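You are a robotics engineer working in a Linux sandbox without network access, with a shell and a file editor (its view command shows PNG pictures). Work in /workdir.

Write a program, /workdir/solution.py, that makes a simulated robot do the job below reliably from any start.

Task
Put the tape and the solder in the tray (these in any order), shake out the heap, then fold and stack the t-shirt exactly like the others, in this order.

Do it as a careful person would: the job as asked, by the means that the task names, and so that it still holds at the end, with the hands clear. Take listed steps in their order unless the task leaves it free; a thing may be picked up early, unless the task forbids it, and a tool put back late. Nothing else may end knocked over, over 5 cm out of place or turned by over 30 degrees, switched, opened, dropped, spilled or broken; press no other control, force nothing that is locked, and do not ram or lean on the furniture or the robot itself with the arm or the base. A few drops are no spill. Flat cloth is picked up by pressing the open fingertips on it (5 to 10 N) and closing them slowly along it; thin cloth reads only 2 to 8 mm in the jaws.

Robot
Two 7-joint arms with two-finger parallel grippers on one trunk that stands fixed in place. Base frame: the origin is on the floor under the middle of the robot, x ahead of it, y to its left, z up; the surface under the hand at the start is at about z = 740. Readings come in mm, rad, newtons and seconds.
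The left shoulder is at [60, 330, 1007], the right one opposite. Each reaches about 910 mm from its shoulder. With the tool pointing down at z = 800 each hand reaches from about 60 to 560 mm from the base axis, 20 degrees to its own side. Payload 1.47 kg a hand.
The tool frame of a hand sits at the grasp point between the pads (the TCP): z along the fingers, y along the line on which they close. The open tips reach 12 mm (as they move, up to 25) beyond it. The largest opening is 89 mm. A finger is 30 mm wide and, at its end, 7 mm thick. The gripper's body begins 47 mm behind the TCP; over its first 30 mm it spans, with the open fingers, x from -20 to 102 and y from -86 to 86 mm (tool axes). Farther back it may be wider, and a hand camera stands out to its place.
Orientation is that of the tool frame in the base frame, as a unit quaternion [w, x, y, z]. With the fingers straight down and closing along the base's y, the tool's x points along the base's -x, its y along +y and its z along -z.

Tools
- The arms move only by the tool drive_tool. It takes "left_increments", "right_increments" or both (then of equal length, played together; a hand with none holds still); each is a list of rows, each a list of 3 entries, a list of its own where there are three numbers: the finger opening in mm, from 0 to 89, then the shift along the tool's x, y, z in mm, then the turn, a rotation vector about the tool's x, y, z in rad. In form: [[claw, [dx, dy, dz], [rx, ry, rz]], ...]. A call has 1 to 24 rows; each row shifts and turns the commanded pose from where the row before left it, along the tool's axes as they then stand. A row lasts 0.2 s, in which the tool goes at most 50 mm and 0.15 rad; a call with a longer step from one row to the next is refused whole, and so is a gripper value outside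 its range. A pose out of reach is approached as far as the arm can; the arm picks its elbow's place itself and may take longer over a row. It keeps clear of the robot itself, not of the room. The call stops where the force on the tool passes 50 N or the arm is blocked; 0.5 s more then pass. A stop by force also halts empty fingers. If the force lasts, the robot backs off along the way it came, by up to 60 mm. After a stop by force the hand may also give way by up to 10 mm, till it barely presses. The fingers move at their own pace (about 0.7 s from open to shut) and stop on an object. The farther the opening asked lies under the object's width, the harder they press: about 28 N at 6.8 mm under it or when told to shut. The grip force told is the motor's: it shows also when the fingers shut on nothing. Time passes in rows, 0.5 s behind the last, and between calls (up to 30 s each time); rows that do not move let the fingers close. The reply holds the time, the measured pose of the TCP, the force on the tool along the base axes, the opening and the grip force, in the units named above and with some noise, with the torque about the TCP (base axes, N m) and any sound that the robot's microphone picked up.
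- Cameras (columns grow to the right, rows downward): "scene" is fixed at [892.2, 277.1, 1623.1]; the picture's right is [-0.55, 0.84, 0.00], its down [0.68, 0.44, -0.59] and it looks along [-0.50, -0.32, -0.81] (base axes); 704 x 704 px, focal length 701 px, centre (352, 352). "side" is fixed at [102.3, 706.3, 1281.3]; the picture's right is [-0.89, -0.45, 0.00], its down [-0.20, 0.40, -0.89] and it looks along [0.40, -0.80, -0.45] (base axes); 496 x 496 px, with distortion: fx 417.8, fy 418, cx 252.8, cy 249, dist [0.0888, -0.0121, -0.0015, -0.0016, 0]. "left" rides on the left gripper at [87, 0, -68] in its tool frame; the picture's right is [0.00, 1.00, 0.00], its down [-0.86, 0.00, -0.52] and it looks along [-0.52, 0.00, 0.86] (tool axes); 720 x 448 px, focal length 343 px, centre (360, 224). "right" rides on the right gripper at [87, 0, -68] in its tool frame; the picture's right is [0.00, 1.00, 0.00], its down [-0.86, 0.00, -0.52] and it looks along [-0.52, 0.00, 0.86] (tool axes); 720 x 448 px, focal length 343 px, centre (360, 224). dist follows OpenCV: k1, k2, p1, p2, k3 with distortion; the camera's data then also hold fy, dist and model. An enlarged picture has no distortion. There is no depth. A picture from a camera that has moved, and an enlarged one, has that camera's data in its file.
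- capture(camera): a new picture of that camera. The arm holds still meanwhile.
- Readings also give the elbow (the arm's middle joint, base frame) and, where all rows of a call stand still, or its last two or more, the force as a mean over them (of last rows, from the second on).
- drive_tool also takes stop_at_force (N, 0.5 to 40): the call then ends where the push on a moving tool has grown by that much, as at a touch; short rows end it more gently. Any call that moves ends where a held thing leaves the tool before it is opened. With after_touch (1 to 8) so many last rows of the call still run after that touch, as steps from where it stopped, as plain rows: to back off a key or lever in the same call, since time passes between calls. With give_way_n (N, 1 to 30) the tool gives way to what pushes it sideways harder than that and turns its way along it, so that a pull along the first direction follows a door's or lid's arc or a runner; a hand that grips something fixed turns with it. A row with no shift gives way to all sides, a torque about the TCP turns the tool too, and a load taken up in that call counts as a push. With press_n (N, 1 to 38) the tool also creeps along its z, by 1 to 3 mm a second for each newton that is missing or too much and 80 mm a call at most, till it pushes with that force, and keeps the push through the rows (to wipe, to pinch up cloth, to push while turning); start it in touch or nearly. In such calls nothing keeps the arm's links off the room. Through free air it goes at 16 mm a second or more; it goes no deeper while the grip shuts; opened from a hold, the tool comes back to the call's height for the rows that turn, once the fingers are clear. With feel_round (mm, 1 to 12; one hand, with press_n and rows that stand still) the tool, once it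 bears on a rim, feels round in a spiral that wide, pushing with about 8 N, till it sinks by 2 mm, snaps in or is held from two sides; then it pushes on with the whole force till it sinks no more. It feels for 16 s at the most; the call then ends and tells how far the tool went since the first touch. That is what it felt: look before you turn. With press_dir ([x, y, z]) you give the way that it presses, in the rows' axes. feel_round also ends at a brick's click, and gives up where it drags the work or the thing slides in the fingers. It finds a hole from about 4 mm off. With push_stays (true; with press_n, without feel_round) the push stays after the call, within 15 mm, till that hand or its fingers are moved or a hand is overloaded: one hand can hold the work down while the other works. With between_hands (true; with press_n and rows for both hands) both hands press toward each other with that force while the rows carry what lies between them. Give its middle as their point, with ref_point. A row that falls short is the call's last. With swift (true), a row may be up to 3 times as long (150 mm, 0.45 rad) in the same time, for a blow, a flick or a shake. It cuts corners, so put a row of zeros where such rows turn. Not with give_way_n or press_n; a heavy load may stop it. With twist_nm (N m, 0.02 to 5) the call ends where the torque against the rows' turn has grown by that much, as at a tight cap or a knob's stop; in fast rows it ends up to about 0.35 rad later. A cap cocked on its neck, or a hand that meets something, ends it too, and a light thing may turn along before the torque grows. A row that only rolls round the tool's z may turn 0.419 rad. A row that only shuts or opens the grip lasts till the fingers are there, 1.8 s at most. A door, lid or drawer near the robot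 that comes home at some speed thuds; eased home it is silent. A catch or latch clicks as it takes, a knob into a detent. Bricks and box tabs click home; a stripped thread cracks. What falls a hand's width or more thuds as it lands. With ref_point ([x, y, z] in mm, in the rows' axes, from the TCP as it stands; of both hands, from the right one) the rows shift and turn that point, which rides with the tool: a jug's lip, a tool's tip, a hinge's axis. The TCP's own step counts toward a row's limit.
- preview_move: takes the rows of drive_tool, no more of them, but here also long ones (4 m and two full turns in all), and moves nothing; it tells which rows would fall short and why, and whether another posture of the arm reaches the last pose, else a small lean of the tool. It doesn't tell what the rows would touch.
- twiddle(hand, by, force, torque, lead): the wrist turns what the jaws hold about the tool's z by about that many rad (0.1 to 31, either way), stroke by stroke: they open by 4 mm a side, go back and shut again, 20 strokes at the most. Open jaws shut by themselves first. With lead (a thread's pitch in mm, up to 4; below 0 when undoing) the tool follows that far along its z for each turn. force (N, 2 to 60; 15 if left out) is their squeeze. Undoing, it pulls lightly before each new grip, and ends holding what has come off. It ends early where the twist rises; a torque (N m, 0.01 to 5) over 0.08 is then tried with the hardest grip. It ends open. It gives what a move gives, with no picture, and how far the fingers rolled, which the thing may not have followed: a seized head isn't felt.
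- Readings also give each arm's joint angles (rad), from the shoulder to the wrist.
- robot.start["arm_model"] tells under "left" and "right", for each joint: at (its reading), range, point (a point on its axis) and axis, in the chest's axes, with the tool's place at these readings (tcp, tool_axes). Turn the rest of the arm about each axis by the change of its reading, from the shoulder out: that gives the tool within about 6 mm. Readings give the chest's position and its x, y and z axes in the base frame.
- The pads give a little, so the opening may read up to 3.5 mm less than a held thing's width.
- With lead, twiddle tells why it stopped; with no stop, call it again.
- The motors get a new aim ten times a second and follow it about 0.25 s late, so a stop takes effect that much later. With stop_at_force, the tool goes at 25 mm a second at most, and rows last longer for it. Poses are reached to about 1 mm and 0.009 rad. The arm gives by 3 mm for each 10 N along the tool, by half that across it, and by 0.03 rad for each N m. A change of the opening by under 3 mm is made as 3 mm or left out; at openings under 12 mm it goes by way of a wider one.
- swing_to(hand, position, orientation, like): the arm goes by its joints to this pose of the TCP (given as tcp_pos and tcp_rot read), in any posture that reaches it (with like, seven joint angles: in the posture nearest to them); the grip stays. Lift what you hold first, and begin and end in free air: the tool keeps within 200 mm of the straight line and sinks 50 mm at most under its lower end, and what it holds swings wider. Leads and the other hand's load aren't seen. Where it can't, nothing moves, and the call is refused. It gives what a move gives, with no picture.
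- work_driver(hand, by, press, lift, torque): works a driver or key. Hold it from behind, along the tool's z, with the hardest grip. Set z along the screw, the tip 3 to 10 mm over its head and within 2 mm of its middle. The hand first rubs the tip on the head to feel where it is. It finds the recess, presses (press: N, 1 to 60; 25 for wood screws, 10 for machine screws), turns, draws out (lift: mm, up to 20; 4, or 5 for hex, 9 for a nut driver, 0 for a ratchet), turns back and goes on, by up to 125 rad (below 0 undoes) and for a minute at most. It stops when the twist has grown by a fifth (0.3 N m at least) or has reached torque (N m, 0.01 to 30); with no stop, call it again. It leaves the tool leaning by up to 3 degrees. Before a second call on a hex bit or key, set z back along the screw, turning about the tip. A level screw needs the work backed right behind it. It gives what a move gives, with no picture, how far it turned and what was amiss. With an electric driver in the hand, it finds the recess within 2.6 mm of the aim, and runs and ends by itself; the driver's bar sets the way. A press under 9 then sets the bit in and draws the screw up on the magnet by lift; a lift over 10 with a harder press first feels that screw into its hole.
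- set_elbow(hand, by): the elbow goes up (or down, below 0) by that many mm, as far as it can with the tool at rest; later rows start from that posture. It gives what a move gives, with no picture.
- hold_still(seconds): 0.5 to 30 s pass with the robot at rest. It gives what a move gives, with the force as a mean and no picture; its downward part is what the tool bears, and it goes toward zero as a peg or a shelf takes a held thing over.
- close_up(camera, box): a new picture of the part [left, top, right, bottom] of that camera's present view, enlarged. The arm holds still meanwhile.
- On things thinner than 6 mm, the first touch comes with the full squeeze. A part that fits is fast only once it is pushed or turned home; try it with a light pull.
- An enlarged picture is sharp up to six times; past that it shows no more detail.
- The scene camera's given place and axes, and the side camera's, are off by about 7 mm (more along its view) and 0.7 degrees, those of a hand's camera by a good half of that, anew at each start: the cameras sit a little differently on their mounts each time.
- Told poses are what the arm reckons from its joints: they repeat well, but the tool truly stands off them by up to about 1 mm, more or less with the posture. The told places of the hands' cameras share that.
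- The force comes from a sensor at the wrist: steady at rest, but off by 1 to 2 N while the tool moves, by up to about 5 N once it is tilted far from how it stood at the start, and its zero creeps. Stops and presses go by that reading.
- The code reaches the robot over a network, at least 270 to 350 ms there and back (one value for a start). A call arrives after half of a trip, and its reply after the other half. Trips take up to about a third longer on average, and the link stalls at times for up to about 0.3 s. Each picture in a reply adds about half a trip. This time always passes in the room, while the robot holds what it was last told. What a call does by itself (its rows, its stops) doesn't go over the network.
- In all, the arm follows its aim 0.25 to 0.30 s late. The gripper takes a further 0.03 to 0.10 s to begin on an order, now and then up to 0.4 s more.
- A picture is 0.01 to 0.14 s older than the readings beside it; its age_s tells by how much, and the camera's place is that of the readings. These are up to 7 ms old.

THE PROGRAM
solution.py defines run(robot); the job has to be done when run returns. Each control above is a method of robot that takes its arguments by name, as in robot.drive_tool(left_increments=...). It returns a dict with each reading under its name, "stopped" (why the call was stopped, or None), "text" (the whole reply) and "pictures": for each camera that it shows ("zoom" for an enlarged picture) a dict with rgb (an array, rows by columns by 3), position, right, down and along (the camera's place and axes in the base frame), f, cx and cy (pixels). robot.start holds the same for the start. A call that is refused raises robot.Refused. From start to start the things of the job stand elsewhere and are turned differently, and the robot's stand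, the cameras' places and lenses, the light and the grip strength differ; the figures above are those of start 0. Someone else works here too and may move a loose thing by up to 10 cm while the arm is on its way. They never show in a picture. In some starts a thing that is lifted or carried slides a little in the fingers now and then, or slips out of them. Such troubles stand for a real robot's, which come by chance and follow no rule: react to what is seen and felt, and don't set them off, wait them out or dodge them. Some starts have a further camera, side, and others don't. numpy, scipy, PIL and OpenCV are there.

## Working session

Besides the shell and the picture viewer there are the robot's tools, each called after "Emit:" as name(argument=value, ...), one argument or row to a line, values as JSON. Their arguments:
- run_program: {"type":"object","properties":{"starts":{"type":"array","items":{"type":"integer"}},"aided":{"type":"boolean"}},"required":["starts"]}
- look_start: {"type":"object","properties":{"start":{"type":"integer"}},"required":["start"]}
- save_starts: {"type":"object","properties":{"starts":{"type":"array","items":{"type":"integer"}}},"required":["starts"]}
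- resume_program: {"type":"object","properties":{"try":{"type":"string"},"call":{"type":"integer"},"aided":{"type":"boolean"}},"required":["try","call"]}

Start 0 reads:
clock: 0.0
left_tcp_pos: [363.2, 146.8, 1112.5]
left_tcp_rot: [0.0, 0.0, 1.0, -0.002]
left_wrist_force: [0.0, 0.0, 0.0]
left_ft_torque: [0.0, 0.0, 0.0]
left_width: 88.7
left_finger_force: 0.1
left_joint angles: [1.093, -0.456, -0.41, 2.018, -0.175, 1.543, -2.417]
left_elbow: [38.9, 415.8, 1291.1]
right_tcp_pos: [376.1, -109.1, 1086.6]
right_tcp_rot: [0.0, -0.001, 1.0, 0.0]
right_wrist_force: [0.0, 0.0, 0.0]
right_ft_torque: [0.0, 0.0, 0.0]
right_width: 88.7
right_finger_force: 0.1
right_joint angles: [0.981, -0.332, -0.307, 2.016, -0.099, 1.442, -2.44]
right_elbow: [46.9, -379.1, 1300.3]
chest position: [-0.0, 0.0, 1007.0]
chest axes: [[1.0, 0.0004, 0.0], [-0.0004, 1.0, 0.0], [0.0, 0.0, 1.0]]
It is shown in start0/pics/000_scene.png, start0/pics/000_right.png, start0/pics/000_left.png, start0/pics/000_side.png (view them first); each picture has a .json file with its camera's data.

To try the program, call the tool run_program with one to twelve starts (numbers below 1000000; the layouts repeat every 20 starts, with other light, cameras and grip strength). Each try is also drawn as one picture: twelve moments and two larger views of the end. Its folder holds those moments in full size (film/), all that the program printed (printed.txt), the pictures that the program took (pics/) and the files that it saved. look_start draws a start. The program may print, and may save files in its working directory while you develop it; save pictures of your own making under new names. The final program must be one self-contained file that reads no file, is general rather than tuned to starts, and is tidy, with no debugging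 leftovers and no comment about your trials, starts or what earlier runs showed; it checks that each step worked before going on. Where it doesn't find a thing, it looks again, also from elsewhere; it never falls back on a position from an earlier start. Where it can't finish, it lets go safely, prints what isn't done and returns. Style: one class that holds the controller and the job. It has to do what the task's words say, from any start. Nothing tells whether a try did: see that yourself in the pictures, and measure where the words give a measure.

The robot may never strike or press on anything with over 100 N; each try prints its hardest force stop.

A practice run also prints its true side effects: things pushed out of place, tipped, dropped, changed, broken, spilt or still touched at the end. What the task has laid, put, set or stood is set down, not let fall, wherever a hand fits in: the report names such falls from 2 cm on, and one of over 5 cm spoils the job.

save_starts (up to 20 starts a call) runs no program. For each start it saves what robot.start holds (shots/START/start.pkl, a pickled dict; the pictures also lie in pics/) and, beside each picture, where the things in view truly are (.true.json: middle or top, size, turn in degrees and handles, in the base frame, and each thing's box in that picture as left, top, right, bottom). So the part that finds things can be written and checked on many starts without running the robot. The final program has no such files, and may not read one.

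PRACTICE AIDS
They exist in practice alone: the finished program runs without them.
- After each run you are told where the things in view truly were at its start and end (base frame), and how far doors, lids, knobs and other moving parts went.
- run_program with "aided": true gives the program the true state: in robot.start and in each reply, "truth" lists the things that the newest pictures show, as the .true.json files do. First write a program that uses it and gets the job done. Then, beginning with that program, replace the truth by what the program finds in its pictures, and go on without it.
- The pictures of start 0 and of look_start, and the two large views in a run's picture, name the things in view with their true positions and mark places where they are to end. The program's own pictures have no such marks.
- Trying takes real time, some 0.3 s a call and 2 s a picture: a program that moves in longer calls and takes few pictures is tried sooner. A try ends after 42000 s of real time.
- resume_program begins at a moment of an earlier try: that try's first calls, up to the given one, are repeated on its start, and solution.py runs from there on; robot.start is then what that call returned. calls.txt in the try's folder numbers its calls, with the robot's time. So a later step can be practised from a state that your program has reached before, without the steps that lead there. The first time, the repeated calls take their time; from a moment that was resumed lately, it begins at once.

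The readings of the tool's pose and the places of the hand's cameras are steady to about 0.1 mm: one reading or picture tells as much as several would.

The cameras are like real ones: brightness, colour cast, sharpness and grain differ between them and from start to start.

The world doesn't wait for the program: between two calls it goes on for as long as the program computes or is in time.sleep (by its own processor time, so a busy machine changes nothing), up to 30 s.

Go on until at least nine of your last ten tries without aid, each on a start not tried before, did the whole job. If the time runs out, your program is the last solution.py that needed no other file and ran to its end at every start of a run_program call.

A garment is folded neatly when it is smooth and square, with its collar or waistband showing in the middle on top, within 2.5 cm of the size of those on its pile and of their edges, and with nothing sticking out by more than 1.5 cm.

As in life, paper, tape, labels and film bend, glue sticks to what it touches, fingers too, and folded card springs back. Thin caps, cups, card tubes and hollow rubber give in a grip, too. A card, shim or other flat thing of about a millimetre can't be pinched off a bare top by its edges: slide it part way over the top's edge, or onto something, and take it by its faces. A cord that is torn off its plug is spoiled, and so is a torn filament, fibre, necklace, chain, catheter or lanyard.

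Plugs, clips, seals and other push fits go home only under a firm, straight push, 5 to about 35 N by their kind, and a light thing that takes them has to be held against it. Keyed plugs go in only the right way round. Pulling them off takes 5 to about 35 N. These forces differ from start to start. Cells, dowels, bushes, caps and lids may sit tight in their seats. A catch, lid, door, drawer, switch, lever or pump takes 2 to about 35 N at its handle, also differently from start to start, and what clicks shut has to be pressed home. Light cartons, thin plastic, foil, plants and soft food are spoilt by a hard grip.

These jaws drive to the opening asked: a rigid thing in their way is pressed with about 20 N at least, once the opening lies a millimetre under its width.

```bash
cd /workdir; ls -laR . | head -60; cat start0/pics/*.json; nproc; free -g; python3 -c "import numpy, scipy, cv2, PIL; print(numpy.__version__, scipy.__version__, cv2.__version__, PIL.__version__)"; pip list 2>/dev/null
```

```text
.:
total 16
drwxr-xr-x  4 agent agent 4096 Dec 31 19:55 .
drwxr-xr-x 22 root  root  4096 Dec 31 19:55 ..
drwxr-xr-x  2 agent agent 4096 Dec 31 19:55 pics
drwxr-xr-x  3 agent agent 4096 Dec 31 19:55 start0

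./pics:
total 8
drwxr-xr-x 2 agent agent 4096 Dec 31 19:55 .
drwxr-xr-x 4 agent agent 4096 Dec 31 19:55 ..

./start0:
total 12
drwxr-xr-x 3 agent agent 4096 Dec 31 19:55 .
drwxr-xr-x 4 agent agent 4096 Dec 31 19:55 ..
drwxr-xr-x 2 agent agent 4096 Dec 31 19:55 pics

./start0/pics:
total 1760
drwxr-xr-x 2 agent agent   4096 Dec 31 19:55 .
drwxr-xr-x 3 agent agent   4096 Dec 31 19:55 ..
-rw-r--r-- 1 agent agent    195 Jan  1  1970 000_left.json
-rw-r--r-- 1 agent agent 396868 Jan  1  1970 000_left.png
-rw-r--r-- 1 agent agent    191 Jan  1  1970 000_right.json
-rw-r--r-- 1 agent agent 402308 Jan  1  1970 000_right.png
-rw-r--r-- 1 agent agent    196 Jan  1  1970 000_scene.json
-rw-r--r-- 1 agent agent 604617 Jan  1  1970 000_scene.png
-rw-r--r-- 1 agent agent    277 Jan  1  1970 000_side.json
-rw-r--r-- 1 agent agent 368570 Jan  1  1970 000_side.png
{"position": [276.7, 147.2, 1179.9], "right": [-0.0017, 1.0, -0.0042], "down": [0.8559, 0.0036, 0.5172], "along": [0.5173, -0.0027, -0.8559], "f": 342.8, "cx": 360.0, "cy": 224.0, "age_s": 0.044}{"position": [289.0, -109.3, 1153.8], "right": [-0.0031, 1.0, -0.0002], "down": [0.856, 0.0028, 0.517], "along": [0.517, 0.0014, -0.856], "f": 342.8, "cx": 360.0, "cy": 224.0, "age_s": 0.041}{"position": [892.2, 277.1, 1623.1], "right": [-0.5468, 0.8373, 0.0], "down": [0.6752, 0.4409, -0.5913], "along": [-0.4951, -0.3233, -0.8065], "f": 700.9, "cx": 352.0, "cy": 352.0, "age_s": 0.039}{"position": [102.3, 706.3, 1281.3], "right": [-0.8948, -0.4464, 0.0], "down": [-0.1997, 0.4004, -0.8943], "along": [0.3993, -0.8003, -0.4474], "f": 417.8, "cx": 252.8, "cy": 249.0, "fy": 418.0, "dist": [0.0888, -0.0121, -0.0015, -0.0016, 0], "model": "radial", "age_s": 0.026}2
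               total        used        free      shared  buff/cache   available
Mem:               3           0           3           0           0           3
Swap:              0           0           0
2.3.5 1.16.1 4.12.0 12.3.0
```

View /workdir/start0/pics/000_scene.png

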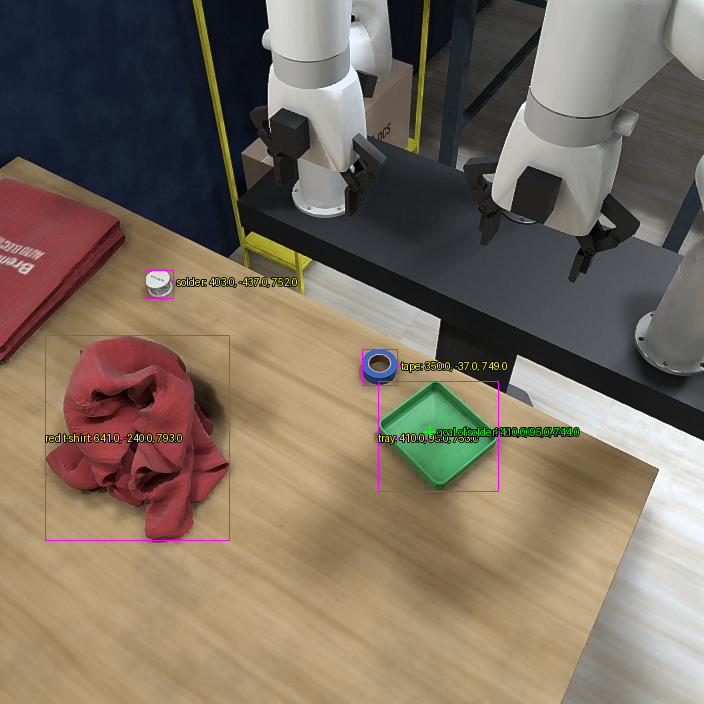

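View /workdir/start0/pics/000_right.png

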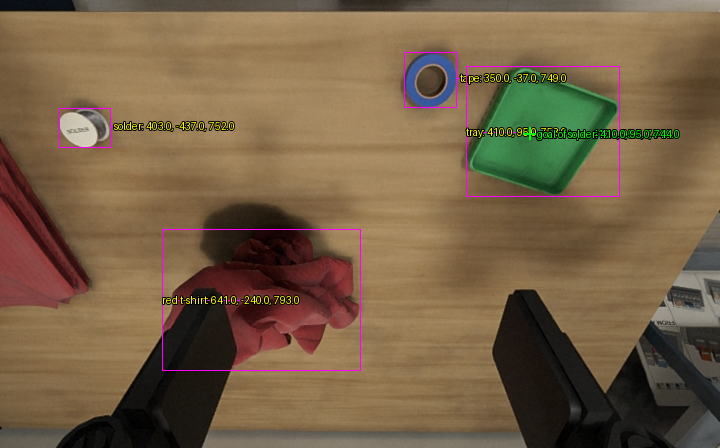

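View /workdir/start0/pics/000_left.png

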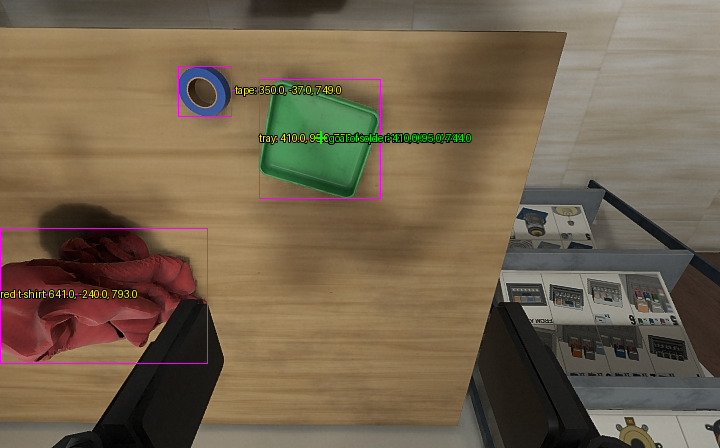

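View /workdir/start0/pics/000_side.png

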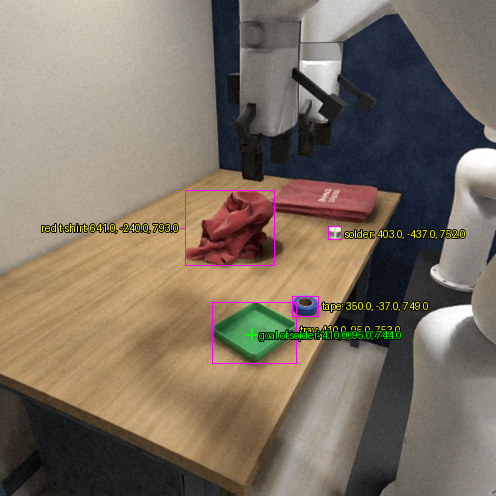

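Emit:
save_starts(
  starts=[0,1,2,3,4,5,6,7,8,9,10,11,12,13,14,15,16,17,18,19],
)

```text
shots/0: start.pkl, pics/000_scene.true.json, pics/000_right.true.json, pics/000_left.true.json, pics/000_side.true.json
shots/1: start.pkl, pics/000_scene.true.json, pics/000_right.true.json, pics/000_left.true.json, pics/000_side.true.json
shots/2: start.pkl, pics/000_scene.true.json, pics/000_right.true.json, pics/000_left.true.json, pics/000_side.true.json
shots/3: start.pkl, pics/000_scene.true.json, pics/000_right.true.json, pics/000_left.true.json, pics/000_side.true.json
shots/4: start.pkl, pics/000_scene.true.json, pics/000_right.true.json, pics/000_left.true.json, pics/000_side.true.json
shots/5: start.pkl, pics/000_scene.true.json, pics/000_right.true.json, pics/000_left.true.json, pics/000_side.true.json
shots/6: start.pkl, pics/000_scene.true.json, pics/000_right.true.json, pics/000_left.true.json, pics/000_side.true.json
shots/7: start.pkl, pics/000_scene.true.json, pics/000_right.true.json, pics/000_left.true.json, pics/000_side.true.json
shots/8: start.pkl, pics/000_scene.true.json, pics/000_right.true.json, pics/000_left.true.json, pics/000_side.true.json
shots/9: start.pkl, pics/000_scene.true.json, pics/000_right.true.json, pics/000_left.true.json, pics/000_side.true.json
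shots/10: start.pkl, pics/000_scene.true.json, pics/000_right.true.json, pics/000_left.true.json, pics/000_side.true.json
shots/11: start.pkl, pics/000_scene.true.json, pics/000_right.true.json, pics/000_left.true.json, pics/000_side.true.json
shots/12: start.pkl, pics/000_scene.true.json, pics/000_right.true.json, pics/000_left.true.json, pics/000_side.true.json
shots/13: start.pkl, pics/000_scene.true.json, pics/000_right.true.json, pics/000_left.true.json, pics/000_side.true.json
shots/14: start.pkl, pics/000_scene.true.json, pics/000_right.true.json, pics/000_left.true.json, pics/000_side.true.json
shots/15: start.pkl, pics/000_scene.true.json, pics/000_right.true.json, pics/000_left.true.json, pics/000_side.true.json
shots/16: start.pkl, pics/000_scene.true.json, pics/000_right.true.json, pics/000_left.true.json, pics/000_side.true.json
shots/17: start.pkl, pics/000_scene.true.json, pics/000_right.true.json, pics/000_left.true.json, pics/000_side.true.json
shots/18: start.pkl, pics/000_scene.true.json, pics/000_right.true.json, pics/000_left.true.json, pics/000_side.true.json
shots/19: start.pkl, pics/000_scene.true.json, pics/000_right.true.json, pics/000_left.true.json, pics/000_side.true.json
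```

```bash
cd /workdir; ls shots/0 shots/0/pics; cat shots/0/pics/*.true.json; python3 -c "
import pickle
s=pickle.load(open('shots/0/start.pkl','rb'))
for k,v in s.items():
    if k=='pictures':
        for c,p in v.items(): print(c,{a:(b if a!='rgb' else b.shape) for a,b in p.items()})
    else: print(k,':',v)
"
```

```text
shots/0:
pics
start.pkl

shots/0/pics:
000_left.json
000_left.png
000_left.true.json
000_right.json
000_right.png
000_right.true.json
000_scene.json
000_scene.png
000_scene.true.json
000_side.json
000_side.png
000_side.true.json
{"time_s": 0.0, "things": [{"name": "tape", "centre": [350.0, -37.0, 749.0], "size": [54.0, 54.0, 19.0], "yaw": -94.0, "tilt": 0, "foot_top_z": [740.0, 759.0], "box": [178, 66, 231, 116]}, {"name": "tray", "top": [410.0, 95.0, 744.0], "size": [120.0, 110.0], "yaw": -107.0}, {"name": "solder", "centre": [403.0, -437.0, 752.0], "size": [40.0, 40.0, 25.0], "yaw": 97.0, "tilt": 0, "foot_top_z": [740.0, 765.0]}, {"name": "red t-shirt", "centre": [641.0, -240.0, 793.0], "corners": [[603.0, -126.0, 755.0], [563.0, -329.0, 858.0], [737.0, -342.0, 762.0], [726.0, -123.0, 743.0]], "top_z": 900.0, "own_corners": [[736.0, -268.0, 742.0], [687.0, -249.0, 741.0], [739.0, -159.0, 753.0], [719.0, -193.0, 744.0]], "lies_open": 0.12, "neck": [617.0, -242.0, 833.0], "box": [0, 228, 207, 363]}, {"name": "tray", "centre": [410.0, 95.0, 753.0], "size": [130.0, 120.0, 26.0], "yaw": -107.0, "tilt": 0, "foot_top_z": [740.0, 766.0], "box": [259, 79, 380, 198]}]}{"time_s": 0.0, "things": [{"name": "tape", "centre": [350.0, -37.0, 749.0], "size": [54.0, 54.0, 19.0], "yaw": -94.0, "tilt": 0, "foot_top_z": [740.0, 759.0], "box": [404, 52, 456, 107]}, {"name": "tray", "top": [410.0, 95.0, 744.0], "size": [120.0, 110.0], "yaw": -107.0}, {"name": "solder",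 "centre": [403.0, -437.0, 752.0], "size": [40.0, 40.0, 25.0], "yaw": 97.0, "tilt": 0, "foot_top_z": [740.0, 765.0], "box": [59, 108, 110, 147]}, {"name": "red t-shirt", "centre": [641.0, -240.0, 793.0], "corners": [[603.0, -126.0, 755.0], [563.0, -329.0, 858.0], [737.0, -342.0, 762.0], [726.0, -123.0, 743.0]], "top_z": 900.0, "own_corners": [[736.0, -268.0, 742.0], [687.0, -249.0, 741.0], [739.0, -159.0, 753.0], [719.0, -193.0, 744.0]], "lies_open": 0.12, "neck": [617.0, -242.0, 833.0], "box": [162, 229, 360, 370]}, {"name": "tray", "centre": [410.0, 95.0, 753.0], "size": [130.0, 120.0, 26.0], "yaw": -107.0, "tilt": 0, "foot_top_z": [740.0, 766.0], "box": [466, 66, 619, 196]}]}{"time_s": 0.0, "things": [{"name": "tape", "centre": [350.0, -37.0, 749.0], "size": [54.0, 54.0, 19.0], "yaw": -94.0, "tilt": 0, "foot_top_z": [740.0, 759.0], "box": [362, 349, 397, 385]}, {"name": "tray", "top": [410.0, 95.0, 744.0], "size": [120.0, 110.0], "yaw": -107.0}, {"name": "solder", "centre": [403.0, -437.0, 752.0], "size": [40.0, 40.0, 25.0], "yaw": 97.0, "tilt": 0, "foot_top_z": [740.0, 765.0], "box": [145, 270, 173, 298]}, {"name": "red t-shirt", "centre": [641.0, -240.0, 793.0], "corners": [[603.0, -126.0, 755.0], [563.0, -329.0, 858.0], [737.0, -342.0, 762.0], [726.0, -123.0, 743.0]], "top_z": 900.0, "own_corners": [[736.0, -268.0, 742.0], [687.0, -249.0, 741.0], [739.0, -159.0, 753.0], [719.0, -193.0, 744.0]], "lies_open": 0.12, "neck": [617.0, -242.0, 833.0], "box": [45, 335, 229, 540]}, {"name": "tray", "centre": [410.0, 95.0, 753.0], "size": [130.0, 120.0, 26.0], "yaw": -107.0, "tilt": 0, "foot_top_z": [740.0, 766.0], "box": [378, 381, 498, 491]}]}{"time_s": 0.0, "things": [{"name": "tape", "centre": [350.0, -37.0, 749.0], "size": [54.0, 54.0, 19.0], "yaw": -94.0, "tilt": 0, "foot_top_z":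 [740.0, 759.0], "box": [292, 296, 318, 316]}, {"name": "tray", "top": [410.0, 95.0, 744.0], "size": [120.0, 110.0], "yaw": -107.0}, {"name": "solder", "centre": [403.0, -437.0, 752.0], "size": [40.0, 40.0, 25.0], "yaw": 97.0, "tilt": 0, "foot_top_z": [740.0, 765.0], "box": [328, 226, 341, 239]}, {"name": "red t-shirt", "centre": [641.0, -240.0, 793.0], "corners": [[603.0, -126.0, 755.0], [563.0, -329.0, 858.0], [737.0, -342.0, 762.0], [726.0, -123.0, 743.0]], "top_z": 900.0, "own_corners": [[736.0, -268.0, 742.0], [687.0, -249.0, 741.0], [739.0, -159.0, 753.0], [719.0, -193.0, 744.0]], "lies_open": 0.12, "neck": [617.0, -242.0, 833.0], "box": [185, 190, 274, 265]}, {"name": "tray", "centre": [410.0, 95.0, 753.0], "size": [130.0, 120.0, 26.0], "yaw": -107.0, "tilt": 0, "foot_top_z": [740.0, 766.0], "box": [212, 302, 296, 363]}]}stopped : None
text : clock: 0.0
left_tcp_pos: [363.2, 146.8, 1112.5]
left_tcp_rot: [0.0, 0.0, 1.0, -0.002]
left_wrist_force: [0.0, 0.0, 0.0]
left_ft_torque: [0.0, 0.0, 0.0]
left_width: 88.7
left_finger_force: 0.1
left_joint angles: [1.093, -0.456, -0.41, 2.018, -0.175, 1.543, -2.417]
left_elbow: [38.9, 415.8, 1291.1]
right_tcp_pos: [376.1, -109.1, 1086.6]
right_tcp_rot: [0.0, -0.001, 1.0, 0.0]
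right_wrist_force: [0.0, 0.0, 0.0]
right_ft_torque: [0.0, 0.0, 0.0]
right_width: 88.7
right_finger_force: 0.1
right_joint angles: [0.981, -0.332, -0.307, 2.016, -0.099, 1.442, -2.44]
right_elbow: [46.9, -379.1, 1300.3]
chest position: [-0.0, 0.0, 1007.0]
chest axes: [[1.0, 0.0004, 0.0], [-0.0004, 1.0, 0.0], [0.0, 0.0, 1.0]]
clock : 0.0
left_tcp_pos : [363.2, 146.8, 1112.5]
left_tcp_rot : [0.0, 0.0, 1.0, -0.002]
left_wrist_force : [0.0, 0.0, 0.0]
left_ft_torque : [0.0, 0.0, 0.0]
left_width : 88.7
left_finger_force : 0.1
left_joint angles : [1.093, -0.456, -0.41, 2.018, -0.175, 1.543, -2.417]
left_elbow : [38.9, 415.8, 1291.1]
right_tcp_pos : [376.1, -109.1, 1086.6]
right_tcp_rot : [0.0, -0.001, 1.0, 0.0]
right_wrist_force : [0.0, 0.0, 0.0]
right_ft_torque : [0.0, 0.0, 0.0]
right_width : 88.7
right_finger_force : 0.1
right_joint angles : [0.981, -0.332, -0.307, 2.016, -0.099, 1.442, -2.44]
right_elbow : [46.9, -379.1, 1300.3]
chest position : [-0.0, 0.0, 1007.0]
chest axes : [[1.0, 0.0004, 0.0], [-0.0004, 1.0, 0.0], [0.0, 0.0, 1.0]]
scene {'position': array([ 892.2,  277.1, 1623.1]), 'right': array([-0.5468,  0.8373,  0.    ]), 'down': array([ 0.6752,  0.4409, -0.5913]), 'along': array([-0.4951, -0.3233, -0.8065]), 'f': 700.9, 'cx': 352.0, 'cy': 352.0, 'age_s': 0.039, 'rgb': (704, 704, 3)}
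right {'position': array([ 289. , -109.3, 1153.8]), 'right': array([-3.1e-03,  1.0e+00, -2.0e-04]), 'down': array([0.856 , 0.0028, 0.517 ]), 'along': array([ 0.517 ,  0.0014, -0.856 ]), 'f': 342.8, 'cx': 360.0, 'cy': 224.0, 'age_s': 0.041, 'rgb': (448, 720, 3)}
left {'position': array([ 276.7,  147.2, 1179.9]), 'right': array([-0.0017,  1.    , -0.0042]), 'down': array([0.8559, 0.0036, 0.5172]), 'along': array([ 0.5173, -0.0027, -0.8559]), 'f': 342.8, 'cx': 360.0, 'cy': 224.0, 'age_s': 0.044, 'rgb': (448, 720, 3)}
side {'position': array([ 102.3,  706.3, 1281.3]), 'right': array([-0.8948, -0.4464,  0.    ]), 'down': array([-0.1997,  0.4004, -0.8943]), 'along': array([ 0.3993, -0.8003, -0.4474]), 'f': 417.8, 'cx': 252.8, 'cy': 249.0, 'fy': 418.0, 'dist': array([ 0.0888, -0.0121, -0.0015, -0.0016,  0.    ]), 'model': 'radial', 'age_s': 0.026, 'rgb': (496, 496, 3)}
arm_model : {'left': {'at': [1.09205, -0.45501, -0.41033, 2.01725, -0.17418, 1.54374, -2.41815], 'range': [[-3.05433, 3.05433], [-2.02458, 2.05949], [-3.05433, 3.05433], [-0.05236, 3.15905], [-3.05433, 3.05433], [-1.65806, 3.10669], [-3.05433, 3.05433]], 'point': [[60.0, 330.0, 0.0], [60.0, 330.0, 0.0], [0.7, 444.3, 263.2], [39.2, 415.5, 284.4], [306.2, 197.7, 352.3], [306.2, 197.7, 352.3], [363.2, 147.1, 255.5]], 'axis': [[0.0, 0.0, -1.0], [0.8876, 0.4606, 0.0], [0.2024, -0.39, -0.8983], [0.6488, 0.7405, -0.1753], [-0.7491, 0.662, 0.0244], [0.6622, 0.7493, -0.0021], [-0.0006, 0.0034, 1.0]], 'slides': [False, False, False, False, False, False, False], 'tcp': [363.3, 146.6, 105.7], 'tool_axes': [[-1.0, 0.0002, -0.0006], [0.0002, 1.0, -0.0034], [0.0006, -0.0034, -1.0]]}, 'right': {'at': [0.98157, -0.33179, -0.30665, 2.01638, -0.09948, 1.44217, -2.43945], 'range': [[-3.05433, 3.05433], [-2.02458, 2.05949], [-3.05433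, 3.05433], [-0.05236, 3.15905], [-3.05433, 3.05433], [-1.65806, 3.10669], [-3.05433, 3.05433]], 'point': [[60.0, -330.0, 0.0], [60.0, -330.0, 0.0], [7.0, -409.3, 277.0], [46.4, -378.8, 293.3], [318.0, -158.6, 326.2], [318.0, -158.6, 326.2], [376.0, -109.4, 229.3]], 'axis': [[0.0, 0.0, 1.0], [-0.8314, 0.5557, 0.0], [-0.181, -0.2708, 0.9455], [-0.634, 0.767, 0.0983], [0.7564, 0.6416, -0.1273], [-0.6469, 0.7626, -0.0002], [0.0009, 0.0005, -1.0]], 'slides': [False, False, False, False, False, False, False], 'tcp': [376.1, -109.3, 79.5], 'tool_axes': [[-1.0, -0.0013, -0.0009], [-0.0013, 1.0, 0.0005], [0.0009, 0.0005, -1.0]]}}
```

```bash
cd /workdir; mkdir -p dev view; cat > dev/mont.py <<'E'
import sys, cv2, numpy as np
def mont(ims, cols, w=None, labels=None):
    out=[]
    for i,im in enumerate(ims):
        if isinstance(im,str): im=cv2.imread(im)
        if im.ndim==2: im=cv2.cvtColor(im,cv2.COLOR_GRAY2BGR)
        if w: im=cv2.resize(im,(w,int(im.shape[0]*w/im.shape[1])),interpolation=cv2.INTER_AREA)
        im=im.copy()
        if labels: cv2.putText(im,str(labels[i]),(4,16),0,0.55,(0,0,0),3);cv2.putText(im,str(labels[i]),(4,16),0,0.55,(0,255,255),1)
        out.append(im)
    H=max(o.shape[0] for o in out);W=max(o.shape[1] for o in out)
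    rows=(len(out)+cols-1)//cols
    M=np.zeros((rows*H,cols*W,3),np.uint8)
    for i,o in enumerate(out): M[(i//cols)*H:(i//cols)*H+o.shape[0],(i%cols)*W:(i%cols)*W+o.shape[1]]=o
    return M
if __name__=='__main__':
    out,cols,w=sys.argv[1],int(sys.argv[2]),int(sys.argv[3]); fs=sys.argv[4:]
    cv2.imwrite(out,mont(fs,cols,w,['/'.join(f.split('/')[-3:]).replace('pics/','')[:-4] for f in fs]))
E
python3 dev/mont.py view/a.png 5 380 $(for i in $(seq 0 19); do echo shots/$i/pics/000_scene.png; done)
python3 dev/mont.py view/b.png 4 480 $(for i in $(seq 0 19); do echo shots/$i/pics/000_right.png; done)
python3 dev/mont.py view/c.png 5 380 $(for i in $(seq 0 19); do echo shots/$i/pics/000_side.png; done)
```

```text
(no output)
```

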